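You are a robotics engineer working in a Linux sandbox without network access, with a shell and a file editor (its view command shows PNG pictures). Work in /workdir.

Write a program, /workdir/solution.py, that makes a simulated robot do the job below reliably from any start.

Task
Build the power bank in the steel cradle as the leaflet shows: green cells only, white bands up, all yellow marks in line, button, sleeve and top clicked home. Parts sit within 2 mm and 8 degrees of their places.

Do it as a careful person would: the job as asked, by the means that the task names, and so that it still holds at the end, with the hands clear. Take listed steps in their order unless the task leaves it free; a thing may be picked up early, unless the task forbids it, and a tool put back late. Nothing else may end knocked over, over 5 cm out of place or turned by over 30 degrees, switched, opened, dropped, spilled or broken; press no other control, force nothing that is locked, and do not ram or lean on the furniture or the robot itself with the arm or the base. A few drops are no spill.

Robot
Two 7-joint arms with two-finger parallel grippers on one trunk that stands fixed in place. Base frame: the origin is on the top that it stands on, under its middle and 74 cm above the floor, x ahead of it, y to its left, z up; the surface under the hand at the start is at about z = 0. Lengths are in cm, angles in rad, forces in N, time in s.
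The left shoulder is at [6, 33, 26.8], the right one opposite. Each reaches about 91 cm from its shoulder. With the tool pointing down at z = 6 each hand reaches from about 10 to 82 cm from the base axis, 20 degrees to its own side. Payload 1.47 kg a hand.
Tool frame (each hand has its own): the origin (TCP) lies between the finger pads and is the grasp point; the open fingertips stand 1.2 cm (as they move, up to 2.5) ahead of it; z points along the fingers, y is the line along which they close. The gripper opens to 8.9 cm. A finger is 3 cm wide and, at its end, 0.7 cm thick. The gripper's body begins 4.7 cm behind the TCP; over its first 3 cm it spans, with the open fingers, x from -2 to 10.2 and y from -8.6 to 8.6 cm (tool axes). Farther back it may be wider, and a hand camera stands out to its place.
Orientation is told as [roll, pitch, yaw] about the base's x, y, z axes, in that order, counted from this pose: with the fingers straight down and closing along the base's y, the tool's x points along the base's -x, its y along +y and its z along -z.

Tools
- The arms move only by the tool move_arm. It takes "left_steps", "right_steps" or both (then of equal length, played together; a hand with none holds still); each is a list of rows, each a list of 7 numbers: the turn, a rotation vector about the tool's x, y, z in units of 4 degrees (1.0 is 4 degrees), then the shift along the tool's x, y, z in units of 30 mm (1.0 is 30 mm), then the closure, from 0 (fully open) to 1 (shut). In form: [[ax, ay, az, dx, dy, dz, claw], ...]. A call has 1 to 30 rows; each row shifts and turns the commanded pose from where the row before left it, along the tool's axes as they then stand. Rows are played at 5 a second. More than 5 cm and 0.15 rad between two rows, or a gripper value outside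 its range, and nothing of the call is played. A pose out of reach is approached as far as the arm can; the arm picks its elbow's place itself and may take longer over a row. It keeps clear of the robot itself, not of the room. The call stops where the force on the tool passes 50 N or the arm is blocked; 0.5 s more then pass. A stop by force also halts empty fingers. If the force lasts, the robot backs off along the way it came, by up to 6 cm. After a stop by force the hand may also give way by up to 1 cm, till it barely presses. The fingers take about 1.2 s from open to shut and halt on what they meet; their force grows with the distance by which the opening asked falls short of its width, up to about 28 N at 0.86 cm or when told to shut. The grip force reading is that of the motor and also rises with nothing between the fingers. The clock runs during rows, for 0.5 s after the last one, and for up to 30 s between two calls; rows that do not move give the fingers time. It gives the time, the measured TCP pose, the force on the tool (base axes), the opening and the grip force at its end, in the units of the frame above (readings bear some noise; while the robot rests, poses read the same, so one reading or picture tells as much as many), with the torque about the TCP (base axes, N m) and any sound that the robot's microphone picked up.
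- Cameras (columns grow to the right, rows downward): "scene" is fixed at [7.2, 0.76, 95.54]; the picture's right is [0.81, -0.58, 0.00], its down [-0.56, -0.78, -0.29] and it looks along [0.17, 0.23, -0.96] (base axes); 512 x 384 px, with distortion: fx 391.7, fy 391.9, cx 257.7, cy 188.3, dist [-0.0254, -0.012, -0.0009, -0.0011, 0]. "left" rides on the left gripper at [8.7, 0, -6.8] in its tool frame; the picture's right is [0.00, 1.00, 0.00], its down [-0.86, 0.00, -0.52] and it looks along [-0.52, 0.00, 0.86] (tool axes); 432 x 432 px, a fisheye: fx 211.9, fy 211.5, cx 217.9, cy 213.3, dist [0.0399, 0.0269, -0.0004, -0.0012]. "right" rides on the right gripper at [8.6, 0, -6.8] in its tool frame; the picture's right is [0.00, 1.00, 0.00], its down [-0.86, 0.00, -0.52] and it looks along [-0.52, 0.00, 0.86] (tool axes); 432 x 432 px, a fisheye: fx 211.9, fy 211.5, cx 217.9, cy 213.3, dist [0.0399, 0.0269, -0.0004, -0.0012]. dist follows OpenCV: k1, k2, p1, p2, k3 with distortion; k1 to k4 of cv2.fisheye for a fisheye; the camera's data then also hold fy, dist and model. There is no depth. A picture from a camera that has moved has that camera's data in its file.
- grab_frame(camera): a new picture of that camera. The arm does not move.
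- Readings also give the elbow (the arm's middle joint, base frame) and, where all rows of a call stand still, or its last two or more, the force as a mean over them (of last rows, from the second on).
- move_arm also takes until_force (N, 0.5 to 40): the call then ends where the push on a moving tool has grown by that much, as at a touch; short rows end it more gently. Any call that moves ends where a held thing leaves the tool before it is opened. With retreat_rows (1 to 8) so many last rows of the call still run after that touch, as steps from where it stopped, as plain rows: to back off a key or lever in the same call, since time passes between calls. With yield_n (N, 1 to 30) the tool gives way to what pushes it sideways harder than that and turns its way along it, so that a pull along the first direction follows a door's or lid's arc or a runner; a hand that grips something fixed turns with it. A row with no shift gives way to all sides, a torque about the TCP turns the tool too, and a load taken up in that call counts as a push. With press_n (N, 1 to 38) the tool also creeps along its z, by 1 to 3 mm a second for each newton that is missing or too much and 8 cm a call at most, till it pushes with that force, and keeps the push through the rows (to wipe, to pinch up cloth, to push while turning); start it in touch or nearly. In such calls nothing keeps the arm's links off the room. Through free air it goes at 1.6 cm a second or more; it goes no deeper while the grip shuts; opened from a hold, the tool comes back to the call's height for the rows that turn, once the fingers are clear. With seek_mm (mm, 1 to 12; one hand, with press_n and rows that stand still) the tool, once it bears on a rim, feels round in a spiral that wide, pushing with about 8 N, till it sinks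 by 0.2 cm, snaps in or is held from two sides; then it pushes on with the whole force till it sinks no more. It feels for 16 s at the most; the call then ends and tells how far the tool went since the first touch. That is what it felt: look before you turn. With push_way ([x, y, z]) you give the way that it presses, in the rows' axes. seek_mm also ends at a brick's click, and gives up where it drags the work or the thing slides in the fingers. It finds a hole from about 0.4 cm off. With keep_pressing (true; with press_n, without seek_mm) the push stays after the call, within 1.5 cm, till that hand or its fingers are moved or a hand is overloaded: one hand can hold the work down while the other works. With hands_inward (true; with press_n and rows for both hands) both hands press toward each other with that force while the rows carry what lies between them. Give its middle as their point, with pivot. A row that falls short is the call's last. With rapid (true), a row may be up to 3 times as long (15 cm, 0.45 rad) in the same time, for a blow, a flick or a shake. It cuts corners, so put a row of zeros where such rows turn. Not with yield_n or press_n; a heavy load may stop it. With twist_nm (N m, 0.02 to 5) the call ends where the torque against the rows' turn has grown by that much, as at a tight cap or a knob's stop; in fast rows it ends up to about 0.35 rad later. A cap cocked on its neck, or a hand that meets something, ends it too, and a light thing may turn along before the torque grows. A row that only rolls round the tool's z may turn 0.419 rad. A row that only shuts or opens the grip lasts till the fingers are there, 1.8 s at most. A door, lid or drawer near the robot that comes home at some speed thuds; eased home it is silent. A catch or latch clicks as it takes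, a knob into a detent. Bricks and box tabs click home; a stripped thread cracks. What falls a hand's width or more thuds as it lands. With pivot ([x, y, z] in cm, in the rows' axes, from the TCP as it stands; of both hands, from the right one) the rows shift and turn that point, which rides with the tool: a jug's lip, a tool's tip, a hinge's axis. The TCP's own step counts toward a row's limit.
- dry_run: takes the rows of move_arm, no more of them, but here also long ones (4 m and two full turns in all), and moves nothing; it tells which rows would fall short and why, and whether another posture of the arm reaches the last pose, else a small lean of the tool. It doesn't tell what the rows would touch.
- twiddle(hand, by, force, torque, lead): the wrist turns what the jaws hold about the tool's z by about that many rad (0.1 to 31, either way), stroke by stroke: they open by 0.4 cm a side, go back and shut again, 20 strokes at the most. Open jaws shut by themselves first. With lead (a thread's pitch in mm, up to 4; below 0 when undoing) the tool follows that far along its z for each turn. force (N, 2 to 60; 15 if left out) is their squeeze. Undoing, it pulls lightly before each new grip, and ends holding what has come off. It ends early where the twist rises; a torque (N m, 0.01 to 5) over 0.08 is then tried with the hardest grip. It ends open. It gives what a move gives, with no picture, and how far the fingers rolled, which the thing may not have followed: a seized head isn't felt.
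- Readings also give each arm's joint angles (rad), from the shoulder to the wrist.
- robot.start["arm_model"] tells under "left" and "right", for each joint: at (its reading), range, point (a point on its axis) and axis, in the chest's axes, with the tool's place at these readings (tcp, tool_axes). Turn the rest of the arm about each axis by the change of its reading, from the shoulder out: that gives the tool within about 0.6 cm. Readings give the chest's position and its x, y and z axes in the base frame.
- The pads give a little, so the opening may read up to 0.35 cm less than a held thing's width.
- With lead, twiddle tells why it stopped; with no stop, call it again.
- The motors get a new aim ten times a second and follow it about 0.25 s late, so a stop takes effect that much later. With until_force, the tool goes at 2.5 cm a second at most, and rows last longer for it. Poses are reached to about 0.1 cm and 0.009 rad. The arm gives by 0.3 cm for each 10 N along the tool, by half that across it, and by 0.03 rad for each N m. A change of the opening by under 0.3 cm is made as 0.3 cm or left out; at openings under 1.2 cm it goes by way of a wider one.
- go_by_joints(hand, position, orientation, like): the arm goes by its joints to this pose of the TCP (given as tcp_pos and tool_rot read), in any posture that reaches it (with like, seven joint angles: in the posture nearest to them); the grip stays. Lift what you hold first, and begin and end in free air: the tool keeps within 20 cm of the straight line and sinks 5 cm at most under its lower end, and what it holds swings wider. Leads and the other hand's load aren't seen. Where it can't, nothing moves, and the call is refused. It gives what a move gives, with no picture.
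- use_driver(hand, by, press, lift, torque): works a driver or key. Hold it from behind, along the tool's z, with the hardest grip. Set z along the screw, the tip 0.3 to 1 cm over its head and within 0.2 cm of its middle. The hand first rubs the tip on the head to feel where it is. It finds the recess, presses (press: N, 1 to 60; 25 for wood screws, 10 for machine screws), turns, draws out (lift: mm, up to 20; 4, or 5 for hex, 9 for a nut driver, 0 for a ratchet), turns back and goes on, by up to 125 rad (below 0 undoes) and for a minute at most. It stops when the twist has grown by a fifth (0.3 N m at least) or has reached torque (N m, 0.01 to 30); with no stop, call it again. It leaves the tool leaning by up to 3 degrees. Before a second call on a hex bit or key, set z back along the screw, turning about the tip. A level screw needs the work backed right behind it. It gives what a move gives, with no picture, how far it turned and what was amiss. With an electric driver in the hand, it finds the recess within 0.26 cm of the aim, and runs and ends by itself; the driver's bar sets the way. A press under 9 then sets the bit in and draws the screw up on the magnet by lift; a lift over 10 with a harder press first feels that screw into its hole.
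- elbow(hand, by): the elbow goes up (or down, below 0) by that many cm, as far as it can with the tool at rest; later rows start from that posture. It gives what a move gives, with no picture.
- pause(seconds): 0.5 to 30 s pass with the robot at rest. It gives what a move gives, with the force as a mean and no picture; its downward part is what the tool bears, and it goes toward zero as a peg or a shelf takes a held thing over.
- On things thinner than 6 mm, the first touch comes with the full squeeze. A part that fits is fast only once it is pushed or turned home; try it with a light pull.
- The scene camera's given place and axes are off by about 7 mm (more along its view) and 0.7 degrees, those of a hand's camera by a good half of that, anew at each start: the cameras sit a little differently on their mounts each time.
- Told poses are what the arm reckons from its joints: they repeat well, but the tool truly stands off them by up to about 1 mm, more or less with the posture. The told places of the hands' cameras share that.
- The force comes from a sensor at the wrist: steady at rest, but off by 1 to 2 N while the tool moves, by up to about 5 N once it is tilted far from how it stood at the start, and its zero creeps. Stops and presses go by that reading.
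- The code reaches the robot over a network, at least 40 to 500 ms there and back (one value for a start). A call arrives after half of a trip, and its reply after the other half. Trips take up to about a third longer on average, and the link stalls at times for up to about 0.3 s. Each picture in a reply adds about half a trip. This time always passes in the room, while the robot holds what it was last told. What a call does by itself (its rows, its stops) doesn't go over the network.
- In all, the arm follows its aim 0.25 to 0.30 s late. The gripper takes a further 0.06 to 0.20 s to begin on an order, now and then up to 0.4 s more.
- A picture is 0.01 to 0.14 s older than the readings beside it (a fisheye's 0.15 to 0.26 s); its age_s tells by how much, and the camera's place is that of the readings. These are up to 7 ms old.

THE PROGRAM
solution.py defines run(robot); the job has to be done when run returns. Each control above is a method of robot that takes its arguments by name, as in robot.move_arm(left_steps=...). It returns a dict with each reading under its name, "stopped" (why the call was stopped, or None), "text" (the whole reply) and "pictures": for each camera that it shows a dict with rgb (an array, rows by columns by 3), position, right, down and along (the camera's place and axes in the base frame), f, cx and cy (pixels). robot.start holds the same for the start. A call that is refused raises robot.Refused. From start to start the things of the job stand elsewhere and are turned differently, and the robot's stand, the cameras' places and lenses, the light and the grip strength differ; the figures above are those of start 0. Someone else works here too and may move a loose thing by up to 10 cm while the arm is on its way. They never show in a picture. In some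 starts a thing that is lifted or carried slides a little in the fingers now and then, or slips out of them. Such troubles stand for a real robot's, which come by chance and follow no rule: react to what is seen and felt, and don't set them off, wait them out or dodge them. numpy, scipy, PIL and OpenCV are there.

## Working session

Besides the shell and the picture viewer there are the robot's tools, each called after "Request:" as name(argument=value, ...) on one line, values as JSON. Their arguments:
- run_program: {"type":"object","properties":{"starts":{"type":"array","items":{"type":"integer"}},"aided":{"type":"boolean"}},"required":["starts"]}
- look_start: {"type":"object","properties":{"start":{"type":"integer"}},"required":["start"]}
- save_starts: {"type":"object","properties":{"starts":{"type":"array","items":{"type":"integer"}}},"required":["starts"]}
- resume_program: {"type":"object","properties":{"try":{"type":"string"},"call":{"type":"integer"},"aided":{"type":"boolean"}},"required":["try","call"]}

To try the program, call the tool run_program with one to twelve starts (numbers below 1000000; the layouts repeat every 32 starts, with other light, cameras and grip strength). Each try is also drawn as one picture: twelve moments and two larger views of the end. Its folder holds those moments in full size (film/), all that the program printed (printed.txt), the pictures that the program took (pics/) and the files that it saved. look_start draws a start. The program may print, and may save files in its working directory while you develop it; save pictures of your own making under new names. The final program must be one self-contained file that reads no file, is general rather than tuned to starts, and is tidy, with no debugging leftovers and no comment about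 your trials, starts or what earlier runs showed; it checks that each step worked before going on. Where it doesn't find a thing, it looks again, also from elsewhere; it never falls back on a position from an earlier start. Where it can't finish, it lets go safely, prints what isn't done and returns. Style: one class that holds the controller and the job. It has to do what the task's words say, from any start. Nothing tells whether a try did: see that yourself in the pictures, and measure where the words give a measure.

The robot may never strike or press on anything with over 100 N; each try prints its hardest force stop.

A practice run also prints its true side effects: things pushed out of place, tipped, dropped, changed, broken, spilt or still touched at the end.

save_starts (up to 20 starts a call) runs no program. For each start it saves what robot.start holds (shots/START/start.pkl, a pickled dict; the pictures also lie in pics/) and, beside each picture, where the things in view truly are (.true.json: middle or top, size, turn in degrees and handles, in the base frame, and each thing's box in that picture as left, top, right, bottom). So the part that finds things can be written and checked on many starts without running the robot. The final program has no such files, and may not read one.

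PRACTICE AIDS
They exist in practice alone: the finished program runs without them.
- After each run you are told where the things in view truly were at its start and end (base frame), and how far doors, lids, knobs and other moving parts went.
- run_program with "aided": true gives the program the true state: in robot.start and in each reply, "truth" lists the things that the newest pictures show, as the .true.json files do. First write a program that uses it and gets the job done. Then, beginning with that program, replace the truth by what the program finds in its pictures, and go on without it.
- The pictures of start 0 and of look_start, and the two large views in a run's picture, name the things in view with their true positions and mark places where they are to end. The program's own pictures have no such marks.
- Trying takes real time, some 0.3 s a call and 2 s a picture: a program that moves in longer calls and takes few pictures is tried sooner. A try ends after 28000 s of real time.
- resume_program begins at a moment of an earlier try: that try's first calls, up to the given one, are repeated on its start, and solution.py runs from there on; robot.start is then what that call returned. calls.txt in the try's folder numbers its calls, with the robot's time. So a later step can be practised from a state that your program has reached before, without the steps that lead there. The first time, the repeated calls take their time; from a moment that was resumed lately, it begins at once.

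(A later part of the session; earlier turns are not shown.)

Request:
run_program(starts=[5048,5049,5050,5051,5052,5053,5054,5055,5069,5070,5076,5082], aided=false)

```text
start 5048: the program ran to its end; ended at 1092 s after 530 calls; force stops 0; side effects: none; picture: runs/037_start5048/film.png
truly, at the start (base frame, cm): black cell shell middle [22.1, 36.5, 1.8], turned -169.0 degrees; green cell middle [17.7, 16.2, 3.3], turned -78.0 degrees; green cell middle [37.3, 15.1, 3.3], turned -163.0 degrees; green cell middle [40.9, 20.7, 3.3], turned -102.0 degrees; green cell middle [41.7, 33.9, 3.3], turned 160.0 degrees; white contact cap middle [15.1, 28.3, 0.8], turned 0.0 degrees; blue charge board middle [3.1, 20.1, 0.8], turned 176.0 degrees; orange button middle [20.8, 19.6, 0.6], turned -83.0 degrees; teal sleeve middle [38.6, 46.9, 2.7], turned -134.0 degrees; black top cap middle [21.6, 47.2, 0.6], turned 121.0 degrees; rusty cell middle [33.4, 9.0, 3.8], turned -90.0 degrees; yellow test plug middle [34.1, 2.6, 0.6], turned -90.0 degrees; wooden cell stand middle [29.1, 9.0, 1.1], turned -90.0 degrees; bench meter middle [46.1, -13.5, 4.0], turned -90.0 degrees; yellow test plug middle [34.1, -8.6, 0.6], turned -90.0 degrees; short yellow lead middle [23.5, -3.0, 0.3]
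truly, at the end (base frame, cm): black cell shell middle [32.6, 27.0, 3.4], turned -90.0 degrees; blue charge board middle [32.6, 27.0, 9.4], turned -89.0 degrees; orange button middle [31.8, 27.0, 9.8], turned -143.0 degrees; teal sleeve middle [32.6, 27.0, 6.9], turned -180.0 degrees; black top cap middle [32.6, 27.0, 9.7], turned -89.0 degrees
The power bank is built.

start 5049: the program did not end by itself; ended at 19 s after 7 calls; force stops 0; side effects: none; picture: runs/037_start5049/film.png
truly, at the start (base frame, cm): black cell shell middle [30.6, 39.2, 1.8], turned -30.0 degrees; green cell middle [64.0, 22.0, 3.3], turned 76.0 degrees; green cell middle [67.5, 27.2, 3.3], turned 105.0 degrees; green cell middle [38.3, 42.1, 3.3], turned -127.0 degrees; green cell middle [56.8, 15.5, 3.3], turned -73.0 degrees; white contact cap middle [71.1, 34.5, 0.8], turned -103.0 degrees; blue charge board middle [54.2, 53.2, 0.8], turned -69.0 degrees; orange button middle [52.7, 16.9, 0.6], turned -135.0 degrees; teal sleeve middle [68.1, 48.0, 2.7], turned 112.0 degrees; black top cap middle [43.1, 38.0, 0.6], turned -109.0 degrees; wiring chart middle [38.9, -27.6, 14.0], turned -135.0 degrees; bench supply middle [27.6, -16.3, 4.0], turned -135.0 degrees; phone tester middle [18.1, -25.9, 4.7], turned -135.0 degrees; bench meter middle [37.2, -6.8, 4.0], turned -135.0 degrees; red test plug middle [17.5, -9.6, 0.6], turned -135.0 degrees; blue test plug middle [20.9, -6.2, 0.6], turned -135.0 degrees
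truly, at the end (base frame, cm): black cell shell middle [30.6, 39.2, 1.8], turned -30.0 degrees; green cell middle [64.0, 22.0, 3.3], turned 76.0 degrees; green cell middle [67.5, 27.2, 3.3], turned 105.0 degrees; green cell middle [38.3, 42.1, 3.3], turned -127.0 degrees; green cell middle [56.8, 15.5, 3.3], turned -73.0 degrees; white contact cap middle [71.1, 34.5, 0.8], turned -103.0 degrees; blue charge board middle [54.2, 53.2, 0.8], turned -69.0 degrees; orange button middle [52.7, 16.9, 0.6], turned -135.0 degrees; teal sleeve middle [68.1, 48.0, 2.7], turned 112.0 degrees; black top cap middle [43.1, 38.0, 0.6], turned -109.0 degrees; wooden cell stand middle [41.1, 21.1, 1.1], turned -135.0 degrees; short yellow lead middle [28.6, 16.6, 0.3]; rusty cell middle [44.1, 18.1, 3.8], turned -135.0 degrees; wiring chart middle [38.9, -27.6, 14.0], turned -135.0 degrees; steel cradle middle [56.3, 31.4, 1.2], turned -135.0 degrees; yellow test plug middle [40.1, 13.1, 0.6], turned -135.0 degrees

start 5050: the program ran to its end; ended at 0 s after 0 calls; force stops 0; side effects: none; picture: runs/037_start5050/film.png
truly, at the start (base frame, cm): black cell shell middle [64.8, 25.0, 1.8], turned -34.0 degrees; green cell middle [44.5, 25.9, 3.3], turned -96.0 degrees; green cell middle [49.3, 23.2, 3.3], turned -21.0 degrees; green cell middle [27.0, 36.9, 3.3], turned 77.0 degrees; green cell middle [29.2, 19.2, 3.3], turned -75.0 degrees; white contact cap middle [48.1, 50.9, 0.8], turned -80.0 degrees; blue charge board middle [36.9, 47.7, 0.8], turned 44.0 degrees; orange button middle [50.5, 39.9, 0.6], turned -21.0 degrees; teal sleeve middle [68.2, 40.9, 2.7], turned 180.0 degrees; black top cap middle [43.6, 5.4, 0.6], turned -173.0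 degrees; wiring chart middle [38.9, -27.6, 14.0], turned -135.0 degrees; phone tester middle [18.1, -25.9, 4.7], turned -135.0 degrees; bench supply middle [27.6, -16.3, 4.0], turned -135.0 degrees; bench meter middle [37.2, -6.8, 4.0], turned -135.0 degrees; steel cradle middle [56.3, 31.4, 1.2], turned -135.0 degrees; red test plug middle [17.5, -9.6, 0.6], turned -135.0 degrees
truly, at the end (base frame, cm): black cell shell middle [64.8, 25.0, 1.8], turned -34.0 degrees; green cell middle [44.5, 25.9, 3.3], turned -96.0 degrees; green cell middle [49.3, 23.2, 3.3], turned -21.0 degrees; green cell middle [27.0, 36.9, 3.3], turned 77.0 degrees; green cell middle [29.2, 19.2, 3.3], turned -75.0 degrees; white contact cap middle [48.1, 50.9, 0.8], turned -80.0 degrees; blue charge board middle [36.9, 47.7, 0.8], turned 44.0 degrees; orange button middle [50.5, 39.9, 0.6], turned -21.0 degrees; teal sleeve middle [68.2, 40.9, 2.7], turned 180.0 degrees; black top cap middle [43.6, 5.4, 0.6], turned -173.0 degrees; wiring chart middle [38.9, -27.6, 14.0], turned -135.0 degrees; phone tester middle [18.1, -25.9, 4.7], turned -135.0 degrees; bench supply middle [27.6, -16.3, 4.0], turned -135.0 degrees; bench meter middle [37.2, -6.8, 4.0], turned -135.0 degrees; steel cradle middle [56.3, 31.4, 1.2], turned -135.0 degrees; red test plug middle [17.5, -9.6, 0.6], turned -135.0 degrees
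Gave up: there is no free route for the arm. Not done: shell, cell, cell, cell, cell, cap, board, button, sleeve, top.

start 5051: the program ran to its end; ended at 668 s after 385 calls; force stops 0; side effects: none; picture: runs/037_start5051/film.png
truly, at the start (base frame, cm): black cell shell middle [65.2, 45.4, 1.8], turned -162.0 degrees; green cell middle [64.1, 27.2, 3.3], turned 38.0 degrees; green cell middle [43.4, 49.2, 3.3], turned 167.0 degrees; green cell middle [42.7, 33.8, 3.3], turned -132.0 degrees; green cell middle [49.5, 24.7, 3.3], turned -111.0 degrees; white contact cap middle [71.9, 36.4, 0.8], turned 111.0 degrees; blue charge board middle [25.9, 39.8, 0.8], turned 172.0 degrees; orange button middle [44.6, 39.2, 0.6], turned -105.0 degrees; teal sleeve middle [55.8, 59.7, 2.7], turned -157.0 degrees; black top cap middle [30.8, 15.9, 0.6], turned -159.0 degrees; wiring chart middle [38.9, -27.6, 14.0], turned -135.0 degrees; bench supply middle [27.6, -16.3, 4.0], turned -135.0 degrees; phone tester middle [18.1, -25.9, 4.7], turned -135.0 degrees; bench meter middle [37.2, -6.8, 4.0], turned -135.0 degrees; red test plug middle [17.5, -9.6, 0.6], turned -135.0 degrees; blue test plug middle [20.9, -6.2, 0.6], turned -135.0 degrees
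truly, at the end (base frame, cm): black cell shell middle [56.3, 31.4, 3.4], turned -135.0 degrees; blue charge board middle [56.3, 31.4, 9.4], turned -136.0 degrees; orange button middle [55.7, 32.0, 9.8], turned -120.0 degrees; teal sleeve middle [56.3, 31.4, 6.9], turned 135.0 degrees; black top cap middle [56.3, 31.4, 9.7], turned -135.0 degrees; wiring chart middle [38.9, -27.6, 14.0], turned -135.0 degrees; bench supply middle [27.6, -16.3, 4.0], turned -135.0 degrees
Setback: the shell is not where it was.
The power bank is built.

start 5052: the program ran to its end; ended at 793 s after 415 calls; force stops 0; side effects: none; picture: runs/037_start5052/film.png
truly, at the start (base frame, cm): black cell shell middle [48.5, 46.1, 1.8], turned -1.0 degrees; green cell middle [45.1, 52.4, 3.3], turned 154.0 degrees; green cell middle [38.6, 33.5, 3.3], turned -135.0 degrees; green cell middle [32.6, 46.9, 3.3], turned 15.0 degrees; green cell middle [62.1, 19.1, 3.3], turned 11.0 degrees; white contact cap middle [71.1, 32.2, 0.8], turned 131.0 degrees; blue charge board middle [45.0, 30.9, 0.8], turned -41.0 degrees; orange button middle [61.9, 51.5, 0.6], turned 150.0 degrees; teal sleeve middle [42.1, 38.6, 2.7], turned 180.0 degrees; black top cap middle [65.8, 41.4, 0.6], turned -94.0 degrees; wiring chart middle [38.9, -27.6, 14.0], turned -135.0 degrees; bench supply middle [27.6, -16.3, 4.0], turned -135.0 degrees; phone tester middle [18.1, -25.9, 4.7], turned -135.0 degrees; bench meter middle [37.2, -6.8, 4.0], turned -135.0 degrees; red test plug middle [17.5, -9.6, 0.6], turned -135.0 degrees; steel cradle middle [56.3, 31.4, 1.2], turned -135.0 degrees
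truly, at the end (base frame, cm): black cell shell middle [56.3, 31.4, 3.4], turned -135.0 degrees; blue charge board middle [56.2, 31.5, 9.4], turned -135.0 degrees; orange button middle [55.6, 32.0, 9.8], turned 136.0 degrees; teal sleeve middle [56.3, 31.4, 6.9], turned 135.0 degrees; black top cap middle [56.3, 31.4, 9.7], turned -135.0 degrees; wiring chart middle [38.9, -27.6, 14.0], turned -135.0 degrees; bench supply middle [27.6, -16.3, 4.0], turned -135.0 degrees
Setback: the cell slipped out of the fingers.
The power bank is built.

start 5053: the program ran to its end; ended at 612 s after 351 calls; force stops 0; side effects: none; picture: runs/037_start5053/film.png
truly, at the start (base frame, cm): black cell shell middle [51.6, 42.6, 1.8], turned -135.0 degrees; green cell middle [45.9, 26.0, 3.3], turned 99.0 degrees; green cell middle [50.7, 49.9, 3.3], turned 104.0 degrees; green cell middle [32.6, 40.4, 3.3], turned 130.0 degrees; green cell middle [43.6, 40.8, 3.3], turned -105.0 degrees; white contact cap middle [40.7, 34.4, 0.8], turned -94.0 degrees; blue charge board middle [67.9, 34.8, 0.8], turned -67.0 degrees; orange button middle [60.3, 46.5, 0.6], turned -89.0 degrees; teal sleeve middle [40.8, 49.4, 2.7], turned -11.0 degrees; black top cap middle [51.4, 20.5, 0.6], turned 129.0 degrees; wiring chart middle [38.9, -27.6, 14.0], turned -135.0 degrees; phone tester middle [18.1, -25.9, 4.7], turned -135.0 degrees; bench supply middle [27.6, -16.3, 4.0], turned -135.0 degrees; bench meter middle [37.2, -6.8, 4.0], turned -135.0 degrees; steel cradle middle [56.3, 31.4, 1.2], turned -135.0 degrees; red test plug middle [17.5, -9.6, 0.6], turned -135.0 degrees
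truly, at the end (base frame, cm): black cell shell middle [56.2, 31.4, 3.4], turned -135.0 degrees; white contact cap middle [56.2, 31.3, 8.5], turned -135.0 degrees; blue charge board middle [56.3, 31.3, 9.4], turned -136.0 degrees; orange button middle [55.7, 31.9, 9.8], turned -105.0 degrees; teal sleeve middle [56.2, 31.4, 6.9], turned -45.0 degrees; black top cap middle [56.2, 31.4, 9.7], turned -135.0 degrees; wiring chart middle [38.9, -27.6, 14.0], turned -135.0 degrees; bench supply middle [27.6, -16.3, 4.0], turned -135.0 degrees
The power bank is built.

start 5054: the program ran to its end; ended at 1189 s after 562 calls; force stops 0; side effects: none; picture: runs/037_start5054/film.png
truly, at the start (base frame, cm): black cell shell middle [27.0, 17.6, 1.8], turned -83.0 degrees; green cell middle [33.9, 33.4, 3.3], turned 122.0 degrees; green cell middle [17.2, 15.5, 3.3], turned 63.0 degrees; green cell middle [13.9, 22.7, 3.3], turned -31.0 degrees; green cell middle [21.7, -4.3, 3.3], turned 22.0 degrees; white contact cap middle [1.9, 22.6, 0.8], turned -142.0 degrees; blue charge board middle [26.4, 48.1, 0.8], turned 38.0 degrees; orange button middle [33.6, 2.3, 0.6], turned -48.0 degrees; teal sleeve middle [23.3, 39.8, 2.7], turned -4.0 degrees; black top cap middle [31.8, 40.1, 0.6], turned -62.0 degrees; power bank leaflet middle [47.6, 28.9, 13.3], turned -89.0 degrees; bench meter middle [36.1, -13.5, 4.0], turned -90.0 degrees; rusty cell middle [23.4, 9.0, 3.8], turned -90.0 degrees; yellow test plug middle [24.1, 2.6, 0.6], turned -90.0 degrees; yellow test plug middle [24.1, -8.6, 0.6], turned -90.0 degrees; wiring chart middle [52.0, -27.0, 14.0], turned -90.0 degrees
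truly, at the end (base frame, cm): black cell shell middle [22.6, 27.0, 3.4], turned -90.0 degrees; blue charge board middle [22.7, 27.0, 9.4], turned -89.0 degrees; orange button middle [21.9, 27.0, 9.8], turned -18.0 degrees; teal sleeve middle [22.6, 27.0, 6.9], turned 90.0 degrees; black top cap middle [22.6, 27.0, 9.7], turned -90.0 degrees; power bank leaflet middle [47.6, 28.9, 13.3], turned -89.0 degrees; wiring chart middle [52.0, -27.0, 14.0], turned -90.0 degrees; phone tester middle [36.1, -40.5, 4.7], turned -90.0 degrees; bench supply middle [36.1, -27.0, 4.0], turned -90.0 degrees
Setback: there is no free route for the arm.
Setback: there is no free route for the arm.
Setback: there is no free route for the arm.
The power bank is built.

start 5055: the program ran to its end; ended at 1009 s after 564 calls; force stops 0; side effects: none; picture: runs/037_start5055/film.png
truly, at the start (base frame, cm): black cell shell middle [13.6, 62.3, 1.8], turned 156.0 degrees; green cell middle [22.5, 47.0, 3.3], turned 2.0 degrees; green cell middle [53.3, 22.3, 3.3], turned -29.0 degrees; green cell middle [12.1, 45.8, 3.3], turned -148.0 degrees; green cell middle [39.1, 34.5, 3.3], turned -131.0 degrees; white contact cap middle [12.7, 22.3, 0.8], turned -43.0 degrees; blue charge board middle [18.0, 53.4, 0.8], turned -52.0 degrees; teal sleeve middle [38.7, 60.3, 2.7], turned 40.0 degrees; black top cap middle [42.6, 49.7, 0.6], turned 101.0 degrees; bench meter middle [46.1, 6.5, 4.0], turned -90.0 degrees; wiring chart middle [62.0, -7.0, 14.0], turned -90.0 degrees; bench supply middle [46.1, -7.0, 4.0], turned -90.0 degrees; blue test plug middle [34.1, 6.6, 0.6], turned -90.0 degrees; blue test plug middle [34.1, -4.6, 0.6], turned -90.0 degrees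; yellow test plug middle [34.1, 11.4, 0.6], turned -90.0 degrees; phone tester middle [46.1, -20.5, 4.7], turned -90.0 degrees
truly, at the end (base frame, cm): black cell shell middle [32.6, 47.0, 3.4], turned -90.0 degrees; blue charge board middle [32.5, 47.0, 9.4], turned -90.0 degrees; orange button middle [31.7, 47.0, 9.8], turned -47.0 degrees; teal sleeve middle [32.6, 47.0, 6.9], turned 0.0 degrees; black top cap middle [32.6, 47.0, 9.7], turned -90.0 degrees
Setback: the cell slipped out of the fingers.
Setback: the fingers met something beside the top.
The power bank is built.

start 5069: the program ran to its end; ended at 2134 s after 1114 calls; force stops 0; side effects: none; picture: runs/037_start5069/film.png
truly, at the start (base frame, cm): black cell shell middle [19.0, 30.8, 1.8], turned -90.0 degrees; green cell middle [42.7, 11.8, 3.3], turned -134.0 degrees; green cell middle [8.3, 11.6, 3.3], turned 138.0 degrees; green cell middle [39.6, 40.9, 3.3], turned -96.0 degrees; green cell middle [44.2, 4.5, 3.3], turned 93.0 degrees; white contact cap middle [13.2, 18.7, 0.8], turned -75.0 degrees; blue charge board middle [19.0, 38.7, 0.8], turned 177.0 degrees; orange button middle [33.9, 16.9, 0.6], turned 41.0 degrees; teal sleeve middle [32.3, 39.4, 2.7], turned -82.0 degrees; black top cap middle [40.2, 48.0, 0.6], turned 179.0 degrees; rusty cell middle [33.4, 9.0, 3.8], turned -90.0 degrees; power bank leaflet middle [57.5, 27.0, 13.3], turned -90.0 degrees; yellow test plug middle [34.1, 2.6, 0.6], turned -90.0 degrees; bench meter middle [46.1, -13.5, 4.0], turned -90.0 degrees; wooden cell stand middle [29.1, 9.0, 1.1], turned -90.0 degrees; yellow test plug middle [34.1, -8.6, 0.6], turned -90.0 degrees
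truly, at the end (base frame, cm): black cell shell middle [32.3, 26.9, 3.4], turned -92.0 degrees; blue charge board middle [32.3, 27.0, 9.4], turned -92.0 degrees; orange button middle [31.5, 27.0, 9.8], turned 89.0 degrees; teal sleeve middle [32.3, 26.9, 6.9], turned -92.0 degrees; black top cap middle [32.3, 26.9, 9.7], turned -92.0 degrees
Setback: the button slipped out of the fingers.
Setback: the button slipped out of the fingers.
The power bank is built.

start 5070: the program ran to its end; ended at 876 s after 500 calls; force stops 0; side effects: none; picture: runs/037_start5070/film.png
truly, at the start (base frame, cm): black cell shell middle [66.6, 36.6, 1.8], turned -13.0 degrees; green cell middle [56.3, 18.7, 3.3], turned -168.0 degrees; green cell middle [41.8, 5.8, 3.3], turned -57.0 degrees; green cell middle [29.7, 34.3, 3.3], turned 177.0 degrees; green cell middle [59.5, 49.9, 3.3], turned 150.0 degrees; white contact cap middle [51.7, 22.6, 0.8], turned -48.0 degrees; blue charge board middle [47.8, 49.3, 0.8], turned 97.0 degrees; orange button middle [36.1, 34.6, 0.6], turned -56.0 degrees; teal sleeve middle [74.8, 40.5, 2.7], turned 110.0 degrees; black top cap middle [42.8, 32.5, 0.6], turned -120.0 degrees; wiring chart middle [38.9, -27.6, 14.0], turned -135.0 degrees; phone tester middle [18.1, -25.9, 4.7], turned -135.0 degrees; bench supply middle [27.6, -16.3, 4.0], turned -135.0 degrees; bench meter middle [37.2, -6.8, 4.0], turned -135.0 degrees; red test plug middle [17.5, -9.6, 0.6], turned -135.0 degrees; steel cradle middle [56.3, 31.4, 1.2], turned -135.0 degrees
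truly, at the end (base frame, cm): black cell shell middle [56.2, 31.4, 3.4], turned -135.0 degrees; blue charge board middle [56.1, 31.4, 9.4], turned -135.0 degrees; orange button middle [55.6, 31.9, 9.8], turned -72.0 degrees; teal sleeve middle [56.2, 31.4, 6.9], turned 135.0 degrees; black top cap middle [56.2, 31.4, 9.7], turned -135.0 degrees; wiring chart middle [38.9, -27.6, 14.0], turned -135.0 degrees; bench supply middle [27.6, -16.3, 4.0], turned -135.0 degrees
Setback: the shell slipped out of the fingers.
Setback: the shell slipped out of the fingers.
The power bank is built.

start 5076: the program ran to its end; ended at 1797 s after 849 calls; force stops 0; side effects: none; picture: runs/037_start5076/film.png
truly, at the start (base frame, cm): black cell shell middle [10.1, 58.5, 1.8], turned 62.0 degrees; green cell middle [38.0, 40.2, 3.3], turned 26.0 degrees; green cell middle [39.8, 35.4, 3.3], turned 30.0 degrees; green cell middle [16.8, 31.3, 3.3], turned -7.0 degrees; green cell middle [39.5, 27.6, 3.3], turned -125.0 degrees; white contact cap middle [16.7, 48.9, 0.8], turned -108.0 degrees; blue charge board middle [26.0, 54.0, 0.8], turned -31.0 degrees; orange button middle [4.8, 40.7, 0.6], turned 145.0 degrees; teal sleeve middle [31.1, 32.1, 2.7], turned 60.0 degrees; black top cap middle [16.7, 37.6, 0.6], turned -25.0 degrees; bench meter middle [41.1, 1.5, 4.0], turned -90.0 degrees; wiring chart middle [57.0, -12.0, 14.0], turned -90.0 degrees; bench supply middle [41.1, -12.0, 4.0], turned -90.0 degrees; blue test plug middle [29.1, 1.6, 0.6], turned -90.0 degrees; yellow test plug middle [29.1, 6.4, 0.6], turned -90.0 degrees; blue test plug middle [29.1, -9.6, 0.6], turned -90.0 degrees
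truly, at the end (base frame, cm): black cell shell middle [27.6, 42.0, 3.4], turned -90.0 degrees; blue charge board middle [27.5, 42.0, 9.4], turned -90.0 degrees; orange button middle [26.7, 42.0, 9.8], turned -49.0 degrees; teal sleeve middle [27.6, 42.0, 6.9], turned 90.0 degrees; black top cap middle [27.6, 42.0, 9.7], turned -90.0 degrees; phone tester middle [41.1, -25.5, 4.7], turned -90.0 degrees; rusty cell middle [28.4, 24.0, 3.8], turned -90.0 degrees
The power bank is built.

start 5082: the program ran to its end; ended at 702 s after 370 calls; force stops 0; side effects: none; picture: runs/037_start5082/film.png
truly, at the start (base frame, cm): black cell shell middle [64.8, 25.0, 1.8], turned -34.0 degrees; green cell middle [44.5, 25.9, 3.3], turned -96.0 degrees; green cell middle [49.3, 23.2, 3.3], turned -21.0 degrees; green cell middle [27.0, 36.9, 3.3], turned 77.0 degrees; green cell middle [29.2, 19.2, 3.3], turned -75.0 degrees; white contact cap middle [48.1, 50.9, 0.8], turned -80.0 degrees; blue charge board middle [36.9, 47.7, 0.8], turned 44.0 degrees; orange button middle [50.5, 39.9, 0.6], turned -21.0 degrees; teal sleeve middle [68.2, 40.9, 2.7], turned 180.0 degrees; black top cap middle [43.6, 5.4, 0.6], turned -173.0 degrees; wiring chart middle [38.9, -27.6, 14.0], turned -135.0 degrees; phone tester middle [18.1, -25.9, 4.7], turned -135.0 degrees; bench supply middle [27.6, -16.3, 4.0], turned -135.0 degrees; steel cradle middle [56.3, 31.4, 1.2], turned -135.0 degrees; wooden cell stand middle [41.1, 21.1, 1.1], turned -135.0 degrees; bench meter middle [37.2, -6.8, 4.0], turned -135.0 degrees
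truly, at the end (base frame, cm): black cell shell middle [56.3, 31.4, 3.4], turned -135.0 degrees; blue charge board middle [56.2, 31.4, 9.4], turned -135.0 degrees; orange button middle [55.7, 31.9, 9.8], turned -65.0 degrees; teal sleeve middle [56.3, 31.4, 6.9], turned 135.0 degrees; black top cap middle [56.3, 31.4, 9.7], turned -135.0 degrees; wiring chart middle [38.9, -27.6, 14.0], turned -135.0 degrees; bench supply middle [27.6, -16.3, 4.0], turned -135.0 degrees
The power bank is built.
```

```bash
cd /workdir && for s in 5049 5050; do echo == $s; ls runs/037_start$s runs/037_start$s/pics; cat runs/037_start$s/printed.txt | tail -20; cut -c1-200 runs/037_start$s/calls.txt; done; dmesg 2>/dev/null | tail -3; free -m
```

```text
== 5049
runs/037_start5049:
calls.txt
film
film.png
pics
printed.txt
solution.py

runs/037_start5049/pics:
000_left.json
000_left.png
000_right.json
000_right.png
000_scene.json
000_scene.png
007_left.json
007_left.png
1 5.2 s go_by_joints
2 7.8 s go_by_joints
3 10.3 s go_by_joints
4 11.4 s pause
5 11.4 s grab_frame
6 17.3 s go_by_joints
7 18.7 s go_by_joints
== 5050
runs/037_start5050:
film
film.png
pics
printed.txt
solution.py

runs/037_start5050/pics:
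000_left.json
000_left.png
000_right.json
000_right.png
000_scene.json
000_scene.png
Gave up: there is no free route for the arm. Not done: shell, cell, cell, cell, cell, cap, board, button, sleeve, top.
               total        used        free      shared  buff/cache   available
Mem:            3984         348        3583          13         291        3635
Swap:              0           0           0cut: runs/037_start5050/calls.txt: No such file or directory
```

```bash
cd /workdir && cat src/m1.py
```

```text
    # ------------------------------------------------------------------ the link to the robot

    def call(self, control, **arguments):
        reply = getattr(self.robot, control)(**arguments)
        self.state.update(reply)
        if "snap" in reply["text"]:
            self.clicked.add(self.step.kind.name)
        return reply

    def reading(self, name, hand=None):
        return np.array(self.state[f"{hand or self.hand}_{name}"], float)

    def joints(self, hand=None):
        return self.reading("joint angles", hand)

    def tool(self, hand=None):
        turn = Rotation.from_euler("xyz", self.reading("tool_rot", hand)).as_matrix()
        return pose(self.reading("tcp_pos", hand), turn @ TOOL_DOWN)

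    def opening(self, hand=None):
        return float(np.clip(self.reading("opening", hand), 0, FULL_OPENING))

    def rows(self, goal, step=2.0):
        """Rows of move_arm for the straight line from the tool's pose to the goal."""
        here = self.tool()
        turn, shift = turn_between(here, goal), goal[:3, 3] - here[:3, 3]
        count = int(min(29, max(np.linalg.norm(shift) / step, np.linalg.norm(turn) / 0.1))) + 1
        rows = []
        for i in range(count):
            axes = here[:3, :3] @ Rotation.from_rotvec(turn * i / count).as_matrix()
            row = [*np.degrees(turn / count) / 4, *axes.T @ shift / count / 3, self.claw[self.hand]]
            rows.append([float(value) for value in row])
        return rows

    def play(self, rows, **options):
        return self.call("move_arm", **{f"{self.hand}_steps": rows}, **options)

    def still(self, count):
        return [[0.0] * 6 + [self.claw[self.hand]] for _ in range(count)]

    def line(self, goal, step=2.0, **options):
        return self.play(self.rows(goal, step), **options)

    def set_fingers(self, opening):
        self.claw[self.hand] = float(np.clip(1 - opening / FULL_OPENING, 0, 1))
        return self.play(self.still(2))

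    # ------------------------------------------------------------------ kinematics

    def read_arm(self, hand):
        """The arm's joint axes, tool pose and body with all joints at zero."""
        model = self.robot.start["arm_model"][hand]
        chest = pose(self.state["chest position"], np.transpose(self.state["chest axes"]))
        arm = Record(limits=np.array(model["range"]), points=apply(chest, model["point"]),
                     axes=np.array(model["axis"]) @ chest[:3, :3].T,
                     tool=chest @ pose(model["tcp"], np.transpose(model["tool_axes"])),
                     usual=np.array(model["at"]), rest=None, trail=[], shunned=[])
        arm.limits[4] = np.clip(arm.limits[4], -FOREARM_ROLL, FOREARM_ROLL)
        arm.axes /= np.linalg.norm(arm.axes, axis=1)[:, None]
        links = self.links(arm, -np.array([model["at"]]))[0]
        arm.points = np.array([apply(T, p) for T, p in zip(links[1:], arm.points)])
        arm.axes = np.round([T[:3, :3] @ a for T, a in zip(links[1:], arm.axes)])
        arm.tool = links[7] @ arm.tool
        arm.tool[:3, :3] = np.round(arm.tool[:3, :3])
        arm.foot = arm.points[0] * [1, 1, 0]
        mirror = [1, np.sign(arm.foot[1]), 1]
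        parts = [beads(arm.foot + np.multiply(a, mirror), arm.foot + np.multiply(b, mirror), r)
                 for _, a, b, r in ARM_CAPSULES]
        arm.spheres = np.vstack(parts)
        arm.link = np.repeat([capsule[0] for capsule in ARM_CAPSULES], [len(p) for p in parts])
        return arm

    @staticmethod
    def links(arm, postures):
        """For each posture, the displacement of the foot and of each of the seven links."""
        moves = np.tile(np.eye(4), (len(postures), 8, 1, 1))
        for i, (axis, point) in enumerate(zip(arm.axes, arm.points)):
            joint = moves[:, i + 1].copy()
            joint[:, :3, :3] = spin(axis, postures[:, i])
            joint[:, :3, 3] = point - joint[:, :3, :3] @ point
            moves[:, i + 1] = moves[:, i] @ joint
        return moves

    def tools_at(self, postures, hand=None):
        arm = self.arms[hand or self.hand]
        return self.links(arm, np.atleast_2d(postures))[:, 7] @ arm.tool

    def postures_for(self, goal, last_joint=None):
        """Postures that put the tool at the goal, in closed form for many last joint angles."""
        arm = self.arms[self.hand]
        shoulder, elbow, wrist = arm.points[[0, 3, 5]]
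        way = arm.axes[0, 2]
        q7 = np.linspace(*arm.limits[6], 240) if last_joint is None else last_joint
        move = goal @ inverse(arm.tool)
        back = spin(arm.axes[6], -q7)
        R6 = move[:3, :3] @ back
        reach = shoulder - apply(move, back @ (wrist - arm.points[6]) + arm.points[6])
        fore, upper = wrist - elbow, shoulder - elbow
        with np.errstate(invalid="ignore"):
            bend = (fore @ fore + upper @ upper - (reach ** 2).sum(1)) / 2
            bend = np.arccos(bend / np.linalg.norm(fore) / np.linalg.norm(upper))
            q4 = (np.arctan2(*upper[::2]) - np.arctan2(*fore[::2])) % (2 * np.pi) - bend
            u = np.einsum("nji,nj->ni", R6, reach)
            v = spin(arm.axes[3], -q4) @ upper - fore
            spread = np.arccos(v[:, 2] / np.hypot(u[:, 0], u[:, 2]))
        found = []
        for wrist_side, shoulder_side in itertools.product((1, -1), repeat=2):
            q6 = np.arctan2(-u[:, 0], u[:, 2]) + wrist_side * spread
            w = np.einsum("nij,nj->ni", spin(arm.axes[5], q6), u)
            q5 = way * (np.arctan2(v[:, 1], v[:, 0]) - np.arctan2(w[:, 1], w[:, 0]))
            R3 = R6 @ spin(arm.axes[5], -q6) @ spin(arm.axes[4], -q5) @ spin(arm.axes[3], -q4)
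            q2 = shoulder_side * np.arccos(np.clip(R3[:, 2, 2], -1, 1))
            q1 = way * np.arctan2(shoulder_side * R3[:, 1, 2], shoulder_side * R3[:, 0, 2])
            q3 = way * np.arctan2(shoulder_side * R3[:, 2, 1], -shoulder_side * R3[:, 2, 0])
            found.append(np.column_stack([wrap(q1), q2, wrap(q3), q4, wrap(q5), wrap(q6), q7]))
        found = np.vstack(found)
        return found[self.within_limits(found)]

    def within_limits(self, postures):
        low, high = self.arms[self.hand].limits.T
        return ((postures > low + 0.05) & (postures < high - 0.05)).all(1)

    def follow(self, postures, goal):
        """The postures after the least joint motion to a nearby goal, and which got there."""
        arm = self.arms[self.hand]
        postures = postures.copy()
        for _ in range(4):
            links = self.links(arm, postures)
            tools = links[:, 7] @ arm.tool
            turn = Rotation.from_matrix(goal[:3, :3] @ tools[:, :3, :3].transpose(0, 2, 1))
            error = np.hstack([(goal[:3, 3] - tools[:, :3, 3]) / 20, turn.as_rotvec()])
            axes = np.einsum("nijk,ik->nij", links[:, 1:, :3, :3], arm.axes)
            points = np.einsum("nijk,ik->nij", links[:, 1:, :3, :3], arm.points)
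            lever = tools[:, None, :3, 3] - points - links[:, 1:, :3, 3]
            J = np.concatenate([np.cross(axes, lever) / 20, axes], 2)
            normal = J.transpose(0, 2, 1) @ J + 1e-3 * np.eye(6)
            postures += (J @ np.linalg.solve(normal, error[..., None]))[..., 0]
        return postures, (np.abs(error).max(1) < 3e-3) & self.within_limits(postures)

    # ------------------------------------------------------------------ keeping clear

    @staticmethod
    def hand_spheres(opening):
        """The gripper and its camera as spheres in the tool frame, the finger pads last."""
        tip, pad = tip_ahead(opening), opening / 2
        body = [beads((0, -3, -6.9), (0, 3, -6.9), 2.3), beads((0, -2.5, -10), (0, 2.5, -10), 3.2),
                beads((2, 0, -12.5), (8, 0, -8.5), 1.5), [[9.4, 0, -8.0, 2.6]]]
        pads = []
        for side in (1, -1):
            knuckle = (0, side * (pad + 2.6), tip - 6.1)
            body.append(beads((0, side * 3.5, -9.1), knuckle, 1.6))
            body.append(beads(knuckle, (0, side * (pad + 1.1), tip - 4.4), 1.4))
            for back, r in ((0.3, 0.38), (0.9, 0.4), (1.6, 0.45), (2.4, 0.5), (3.2, 0.6)):
                pads.append(np.linspace((r - 1.55, side * (pad + r), tip - back, r),
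                                        (1.55 - r, side * (pad + r), tip - back, r), 4))
        return np.vstack(body), np.vstack(pads)

    def body_spheres(self, hand, posture=None):
        """An arm and its gripper as spheres in the base frame, as it stands or in a posture."""
        arm = self.arms[hand]
        links = self.links(arm, (self.joints(hand) if posture is None else posture)[None])[0]
        own = [[*apply(links[i], s[:3]), s[3]] for i, s in zip(arm.link, arm.spheres)]
        gripper = np.vstack(self.hand_spheres(self.opening(hand)))
        tool = self.tool(hand) if posture is None else links[7] @ arm.tool
        gripper[:, :3] = apply(tool, gripper[:, :3])
        return np.vstack([own, gripper])

    def surroundings(self, opening, ignore=(), load=None):
        """All that a clearance test needs: the moving spheres and the things in their way."""
        body, pads = self.hand_spheres(opening)
        fine = pads if load is None else np.vstack([pads, load])
        boxes = [(thing.pose @ pose(solid.middle), solid.half)
                 for thing in self.others(self.held, *ignore) for solid in thing.kind.solids]
        other = OTHER[self.hand]
        fixed = np.vstack([self.body_spheres(other, self.arms[other].rest),
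                           *(beads(*capsule) for capsule in MAST_CAPSULES)])
        feet = np.vstack([beads(arm.foot + a, arm.foot + b, radius)
                          for arm in self.arms.values() for a, b, radius in FOOT_CAPSULES])
        moving = np.vstack([body, fine])
        return Record(spheres=moving, fine=np.arange(len(moving)) >= len(body),
                      fixed=fixed, feet=feet,
                      into=np.reshape([inverse(T) for T, _ in boxes], (-1, 4, 4)),
                      half=np.reshape([half for _, half in boxes], (-1, 3)))

    @staticmethod
    def box_gaps(centres, world):
        """Distance from each point to the nearest box."""
        into = world.into[:, :3].astype(np.float32)
        local = centres.reshape(-1, 3).astype(np.float32) @ into[:, :, :3].reshape(-1, 3).T
        beyond = np.abs(local.reshape(len(local), len(into), 3) + into[:, :, 3]) - world.half.astype("f")
        np.maximum(beyond, 0, out=beyond)
        squares = np.einsum("nbk,nbk->nb", beyond, beyond).min(1, initial=1e4)
        return np.sqrt(squares).reshape(centres.shape[:-1])

    @staticmethod
    def sphere_gaps(a, a_radii, b, b_radii):
        """Least gap between two sets of spheres, for each posture."""
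        square = ((a * a).sum(-1)[..., None] + (b * b).sum(-1)[..., None, :]
                  - 2 * a @ np.swapaxes(b, -1, -2))
        return (np.sqrt(np.maximum(square, 0)) - a_radii[:, None] - b_radii).min((-1, -2))

    def hand_room(self, tools, world):
        """Spare room (cm) round the gripper and its load; below zero it is too close."""
        centres = world.spheres[:, :3] @ tools[:, :3, :3].transpose(0, 2, 1) + tools[:, None, :3, 3]
        gaps = self.box_gaps(centres, world)
        gaps = np.where(world.fine, gaps, np.minimum(gaps, centres[..., 2]))
        return (gaps - world.spheres[:, 3] - np.where(world.fine, 0.15, 0.5)).min(1)

    def handiness(self, postures, links):
        """How far (about cm) postures are from a low elbow, a wound-up shoulder or a raised tool."""
        arm = self.arms[self.hand]
        elbow = links[:, 4, 2] @ np.r_[arm.points[3], 1]
        tools = links[:, 7] @ arm.tool
        return np.min([elbow - np.interp(postures[:, 3], (1.0, 1.8), (33, 42)),
                       15 * (2.5 - np.abs(postures[:, 0] + postures[:, 2])),
                       30 * (-tools[:, 2, 2] - 0.1), tools[:, 0, 3] + 12], axis=0)

    def arm_room(self, postures, world):
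        """Spare room (cm) between the arm and the room, the other arm and itself."""
        arm = self.arms[self.hand]
        links = self.links(arm, postures)
        tools = links[:, 7] @ arm.tool
        chosen = ~world.fine | (np.arange(len(world.fine)) % 3 == 0)
        gripper = (world.spheres - np.outer(world.fine, (0, 0, 0, FINGER_LEEWAY)))[chosen]
        own = links[:, arm.link]
        centres = np.concatenate([
            (own[..., :3, :3] @ arm.spheres[:, :3, None])[..., 0] + own[..., :3, 3],
            gripper[:, :3] @ tools[:, :3, :3].transpose(0, 2, 1) + tools[:, None, :3, 3]], 1)
        radii = np.concatenate([arm.spheres[:, 3], gripper[:, 3]])
        link = np.concatenate([arm.link, np.full(len(gripper), 7)])
        swing = (link > 1) & (link < 7)
        gaps = np.minimum(self.box_gaps(centres[:, swing], world), centres[:, swing, 2] - 0.7)
        room = (gaps - radii[swing] - np.where(link[swing] < 5, ELBOW_GAP, WRIST_GAP)).min(1)
        room = np.minimum(room, self.handiness(postures, links))
        near = world.fixed[np.linalg.norm(world.fixed[:, :2] - arm.foot[:2], axis=1) < 85]
        for outer, fixed in ((link > 1, near), (link > 4, world.feet)):
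            room = np.minimum(room, self.sphere_gaps(centres[:, outer], radii[outer],
                                                     fixed[:, :3], fixed[:, 3]) - 2.5)
        for outer, inner in ((link >= 6, link <= 3), (link == 5, link <= 2), (link == 7, link == 4),
                             (link == 7, (link == 5) & (radii > 3.9)), (link == 3, link == 0)):
            room = np.minimum(room, self.sphere_gaps(centres[:, outer], radii[outer],
                                                     centres[:, inner], radii[inner]) - SELF_GAP)
        for shunned in arm.shunned:
            room = np.minimum(room, 20 * (np.abs((postures - shunned) * JOINT_WEIGHTS).max(1) - 0.15))
        return room

    def posture_along(self, way, world, near):
        """The roomiest handy posture at way[0] from which the tool can go that way, or None."""
        if self.hand_room(np.array(way), world).min() < 0:
            return None
        postures = self.postures_for(way[-1])
        effort = np.linalg.norm((postures - near) * JOINT_WEIGHTS, axis=1)
        postures = postures[np.argsort(effort)][:480:3]
        room = np.full(len(postures), 4.0)
        low, high = self.arms[self.hand].limits.T
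        for goal in way[::-1]:
            if len(postures):
                before = postures
                postures, good = self.follow(before, goal)
                slack = 15 * np.minimum(postures - low, high - postures).min(1)
                room = np.minimum(np.minimum(room, slack), self.arm_room(postures, world))
                good &= (room > LEAST_ROOM) & (np.abs(postures - before).max(1) < 0.4)
                postures, room = postures[good], room[good]
        if not len(postures):
            return None
        cost = (np.linalg.norm((postures - near) * JOINT_WEIGHTS, axis=1)
                + 2 * (1 - room / 4) ** 2 + 3 * np.maximum(0.5 - room, 0))
        return Record(posture=postures[cost.argmin()], cost=cost.min(), room=room[cost.argmin()])

    def route(self, start, goal, world):
        """Postures to pass through, by two trees grown toward each other; None if there is none."""
        def spare(postures):
            tools = self.tools_at(postures)
            lowest = (tools[:, 2, :3] @ world.spheres[:, :3].T + tools[:, 2, 3:] - world.spheres[:, 3]).min(1)
            lean = np.arccos(np.clip(-tools[:, 2, 2], -1, 1))
            return np.min([self.arm_room(postures, world), self.hand_room(tools, world) - 1.0,
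                           lowest - CLEAR_HEIGHT + 1.0, 20 * (most_lean + 0.7 * freedom - lean),
                           highest + 35 * freedom - tools[:, 2, 3]], axis=0)

        ends, freedom = np.array([start, goal]), 0.0
        most_lean = np.arccos(np.clip(-self.tools_at(ends)[:, 2, 2], -1, 1)).max() + 0.35
        highest = self.tools_at(ends)[:, 2, 3].max() + 8
        allowed = np.minimum(spare(ends), 0) - 0.05

        def free_share(a, b, slack=0.0):
            count = int(np.abs((b - a) * JOINT_WEIGHTS).max() / 0.03) + 2
            postures = np.linspace(a, b, count)
            away = np.abs((postures[:, None] - ends) * JOINT_WEIGHTS).max(2)
            needed = (allowed * np.clip(1.5 - away / 0.3, 0, 1)).min(1) - slack
            for first in range(0, count, 20):
                part = slice(first, first + 20)
                blocked = np.flatnonzero(spare(postures[part]) < needed[part])
                if len(blocked):
                    return max(first + blocked[0] - 2, 0) / (count - 1)
            return 1.0

        def grow(tree, target, slack=0.0):
            tips = np.array([branch[-1] for branch in tree])
            branch = tree[np.linalg.norm((tips - target) * JOINT_WEIGHTS, axis=1).argmin()]
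            share = free_share(branch[-1], target, slack)
            if share > 0:
                branch = branch + [branch[-1] + share * (target - branch[-1])]
                tree.append(branch)
            return branch, share == 1

        low, high = self.arms[self.hand].limits.T
        trees, path = ([[start]], [[goal]]), [start, goal]
        trail = self.arms[self.hand].trail[::-1]  # the way the arm came is tried early, and again later
        way_back = {**dict(zip(range(0, 22, 2), trail)), **dict(zip(range(400, 460, 2), trail))}
        if free_share(start, goal) == 1:
            return path
        for attempt in range(1500):
            freedom, tree, slack = min(1.0, attempt / 400), trees[attempt % 2], 0.0
            if attempt in way_back:
                target, slack = way_back[attempt], 0.6 * freedom
            elif attempt > 60 and attempt % 4 < 2:
                target = tree[self.random.integers(len(tree))][-1] + self.random.normal(0, 0.3, 7)
            else:
                target = start + self.random.uniform(-0.1, 1.1) * (goal - start)
                target += self.random.normal(0, min(0.08 + attempt / 100, 0.5 + freedom), 7)
            near, _ = grow(tree, np.clip(target, low + 0.06, high - 0.06), slack)
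            far, met = grow(trees[1 - attempt % 2], near[-1])
            if met:
                path = (near + far[-2::-1])[::-1 if attempt % 2 else 1]
                break
        else:
            return None
        short = [path.pop(0)]
        while path:
            last = next((i for i in range(len(path) - 1, 0, -1)
                         if free_share(short[-1], path[i]) == 1), 0)
            short.append(path[last])
            path = path[last + 1:]
        return short

    def move_joints(self, posture, halvings=2):
        """One short leg of a route; tells whether the arm has taken that posture."""
        T, before = self.tools_at(posture)[0], self.joints()
        angles = Rotation.from_matrix(T[:3, :3] @ TOOL_DOWN).as_euler("xyz")
        try:
            reply = self.call("go_by_joints", hand=self.hand, position=T[:3, 3].tolist(),
                              orientation=angles.tolist(), like=posture.tolist())
        except self.robot.Refused:
            if halvings:
                return all(self.move_joints(part, halvings - 1) for part in ((before + posture) / 2, posture))
            self.arms[self.hand].shunned.append(posture)
            return False
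        self.arms[self.hand].trail.append(before)
        self.check_hold()
        if reply["stopped"] and "left the tool" not in reply["stopped"]:
            self.arms[self.hand].shunned.append(0.5 * (self.joints() + posture))
            self.move_joints(before)
            return False
        off = self.joints() - posture
        if abs(posture[1]) < 0.15:  # with the upper arm upright, joints 1 and 3 share one axis
            off[[0, 2]] = off[0] + off[2]
        return not reply["stopped"] and np.abs(off).max() < 0.3

    def travel(self, goal, world):
        """Takes the arm to a posture by a free route, in short legs that keep to that route."""
        for _ in range(4):
            path = self.route(self.joints(), goal, world)
            if path is None:
                break
            legs = [np.linspace(a, b, int(np.abs((b - a) * JOINT_WEIGHTS).max() / 0.6) + 2)[1:]
                    for a, b in zip(path, path[1:])]
            if all(self.move_joints(posture) for posture in np.vstack(legs)):
                return
        self.arms[self.hand].shunned.append(goal)
        raise Setback("there is no free route for the arm")
```

Request:
save_starts(starts=[5049,5050])

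```text
shots/5049: start.pkl, pics/000_scene.true.json, pics/000_right.true.json, pics/000_left.true.json
shots/5050: start.pkl, pics/000_scene.true.json, pics/000_right.true.json, pics/000_left.true.json
```

```bash
cd /workdir && cat rp.py | head -70; cat dr.py | head -20; ls -la --time-style=full-iso runs/037_start5049 runs/037_start5049/pics runs/037_start5050 runs/037_start5048 runs/037_start5051| cut -c30-
```

```text
import os; os.environ['OMP_NUM_THREADS']='1'; os.environ['OPENBLAS_NUM_THREADS']='1'
import pickle,time,sys,glob,importlib.util
import numpy as np,cv2
cv2.setNumThreads(1); np.set_printoptions(precision=2,suppress=True,linewidth=200)
def module(path='solution.py'):
    spec=importlib.util.spec_from_file_location('sol',path); m=importlib.util.module_from_spec(spec); sys.modules['sol']=m; spec.loader.exec_module(m); m.time=time; return m
class Stop(Exception): pass
class Fake:
    class Refused(Exception): pass
    def __init__(s,start,log,upto): s.start=start; s.log=log; s.i=0; s.upto=upto
    def __getattr__(s,name):
        def f(**a):
            if s.i>=min(s.upto,len(s.log)): raise Stop('end')
            c,b,r=s.log[s.i]
            if c!=name: raise Stop(f'diverged at {s.i}: {name} vs {c}')
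            s.i+=1
            if r is None: raise s.Refused("refused")
            return r
        return f
def logof(run): return pickle.load(open(glob.glob(f'runs/*{run}*/log.pkl')[-1],'rb'))
def replay(run,upto=9999,path='solution.py',quiet=True,hook=None):
    m=module(path); start,log=logof(run); j=m.Dev(Fake(start,log,upto))
    if quiet: j.say=lambda *a:None
    if hook: hook(m,j)
    try: j.build()
    except Stop as e: print('stop:',e)
    return m,j
def crop(rgb,uv,half=None,size=300,gamma=.7,dots=True):
    c=((uv.max(0)+uv.min(0))/2); h=half or np.ptp(uv,axis=0).max()/2+14; z=size/(2*h)
    M=np.array([[z,0,size/2-z*c[0]],[0,z,size/2-z*c[1]]],float)
    im=cv2.warpAffine((255*(np.clip(rgb,0,255)/255.)**gamma).astype(np.uint8),M,(size,size),flags=cv2.INTER_CUBIC)
    if dots:
        for p in uv@M[:,:2].T+M[:,2]: cv2.circle(im,(int(p[0]*8),int(p[1]*8)),8,(255,0,0),-1,shift=3)
    return im
def overlay(j,v,things,others=(),**k):
    P,a=j.shown_edges(v,things,others)
    if not len(P): P=np.array([j.middle(things[0])])
    return crop(v.rgb,j.project(v,P),**k)
def sheet(ims,n,name='v/a.png'):
    ims=ims+[ims[0]*0]*(-len(ims)%n); cv2.imwrite(name,np.vstack([np.hstack(ims[i:i+n]) for i in range(0,len(ims),n)])[...,::-1])
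def label(im,s): cv2.putText(im,s,(3,14),0,.45,(255,255,0),1); return im
import rp,pickle,glob,numpy as np,cv2
m=rp.module(); globals().update({k:v for k,v in vars(m).items() if not k.startswith('__')})
KN={k.name:k for k in PARTS+[CRADLE,BENCH,LEAFLET]}
def extract():
    """small case files: state+picture per view"""
    import os; os.makedirs('cases',exist_ok=True)
    for run in sorted(glob.glob('runs/0*/log.pkl')):
        d=run[:-8]; name=d[5:].replace('_start','_')
        if int(name[:3])<28 or glob.glob(f'cases/{name}_*'): continue
        drops=pickle.load(open(d+'/drops.pkl','rb')) if os.path.exists(d+'/drops.pkl') else []
        L=open(d+'/dev.txt').read().split('\n'); dumps=pickle.load(open(d+'/dumps.pkl','rb')); extra=[]
        for i,l in enumerate(L):
            if 'slipped' in l and not drops and any('is to be seen' in x for x in L[i:]) and not any('slipped' in x for x in L[i+1:]):
                extra.append((int(L[i-1].split(' p')[1].split(']')[0]),l.split()[2]))
        if not drops and not extra: continue
        start,log=pickle.load(open(run,'rb')); st=dict(start); pics=[]
        for c,a,r in log:
            if r is None: continue
            st.update(r)
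            if c=='grab_frame': pics.append(({k:v for k,v in st.items() if k not in('pictures','text')},a['camera'],r['pictures'][a['camera']]))


 4096 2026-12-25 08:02:10.606643029 +0000 .
 4096 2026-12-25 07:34:33.118717465 +0000 ..
11300 1970-01-01 00:00:00.000000000 +0000 calls.txt
 4096 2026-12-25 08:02:10.558643031 +0000 film
19991 1970-01-01 00:00:00.000000000 +0000 film.png
12288 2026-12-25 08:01:42.343373517 +0000 pics
   25 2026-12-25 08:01:45.406644161 +0000 printed.txt
16994 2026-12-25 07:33:45.959549547 +0000 solution.py



 4096 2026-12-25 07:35:08.174715891 +0000 .
 4096 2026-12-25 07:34:33.118717465 +0000 ..
  143 1970-01-01 00:00:00.000000000 +0000 calls.txt
 4096 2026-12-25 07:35:08.014715898 +0000 film
37049 1970-01-01 00:00:00.000000000 +0000 film.png
 4096 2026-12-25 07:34:27.165239870 +0000 pics
    0 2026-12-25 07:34:08.468063867 +0000 printed.txt
16994 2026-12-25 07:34:08.070718590 +0000 solution.py



96 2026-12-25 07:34:27.165239870 +0000 .
96 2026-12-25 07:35:08.174715891 +0000 ..
68 1970-01-01 00:00:00.000000000 +0000 000_left.json
96 1970-01-01 00:00:00.000000000 +0000 000_left.png
71 1970-01-01 00:00:00.000000000 +0000 000_right.json
70 1970-01-01 00:00:00.000000000 +0000 000_right.png
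77 1970-01-01 00:00:00.000000000 +0000 000_scene.json
19 1970-01-01 00:00:00.000000000 +0000 000_scene.png
72 1970-01-01 00:00:00.000000000 +0000 007_left.json
12 1970-01-01 00:00:00.000000000 +0000 007_left.png



4096 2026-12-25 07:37:28.566709586 +0000 .
4096 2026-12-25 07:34:33.118717465 +0000 ..
4096 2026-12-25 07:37:28.470709590 +0000 film
5425 1970-01-01 00:00:00.000000000 +0000 film.png
4096 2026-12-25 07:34:32.098269373 +0000 pics
 119 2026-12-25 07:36:18.070712752 +0000 printed.txt
6994 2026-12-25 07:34:31.362717544 +0000 solution.py



 4096 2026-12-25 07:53:01.450667691 +0000 .
 4096 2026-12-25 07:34:33.118717465 +0000 ..
 8036 1970-01-01 00:00:00.000000000 +0000 calls.txt
 4096 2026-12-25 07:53:00.382667739 +0000 film
60852 1970-01-01 00:00:00.000000000 +0000 film.png
 4096 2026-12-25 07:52:38.263530780 +0000 pics
   65 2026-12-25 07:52:43.882668480 +0000 printed.txt
16994 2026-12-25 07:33:43.470719695 +0000 solution.py
```

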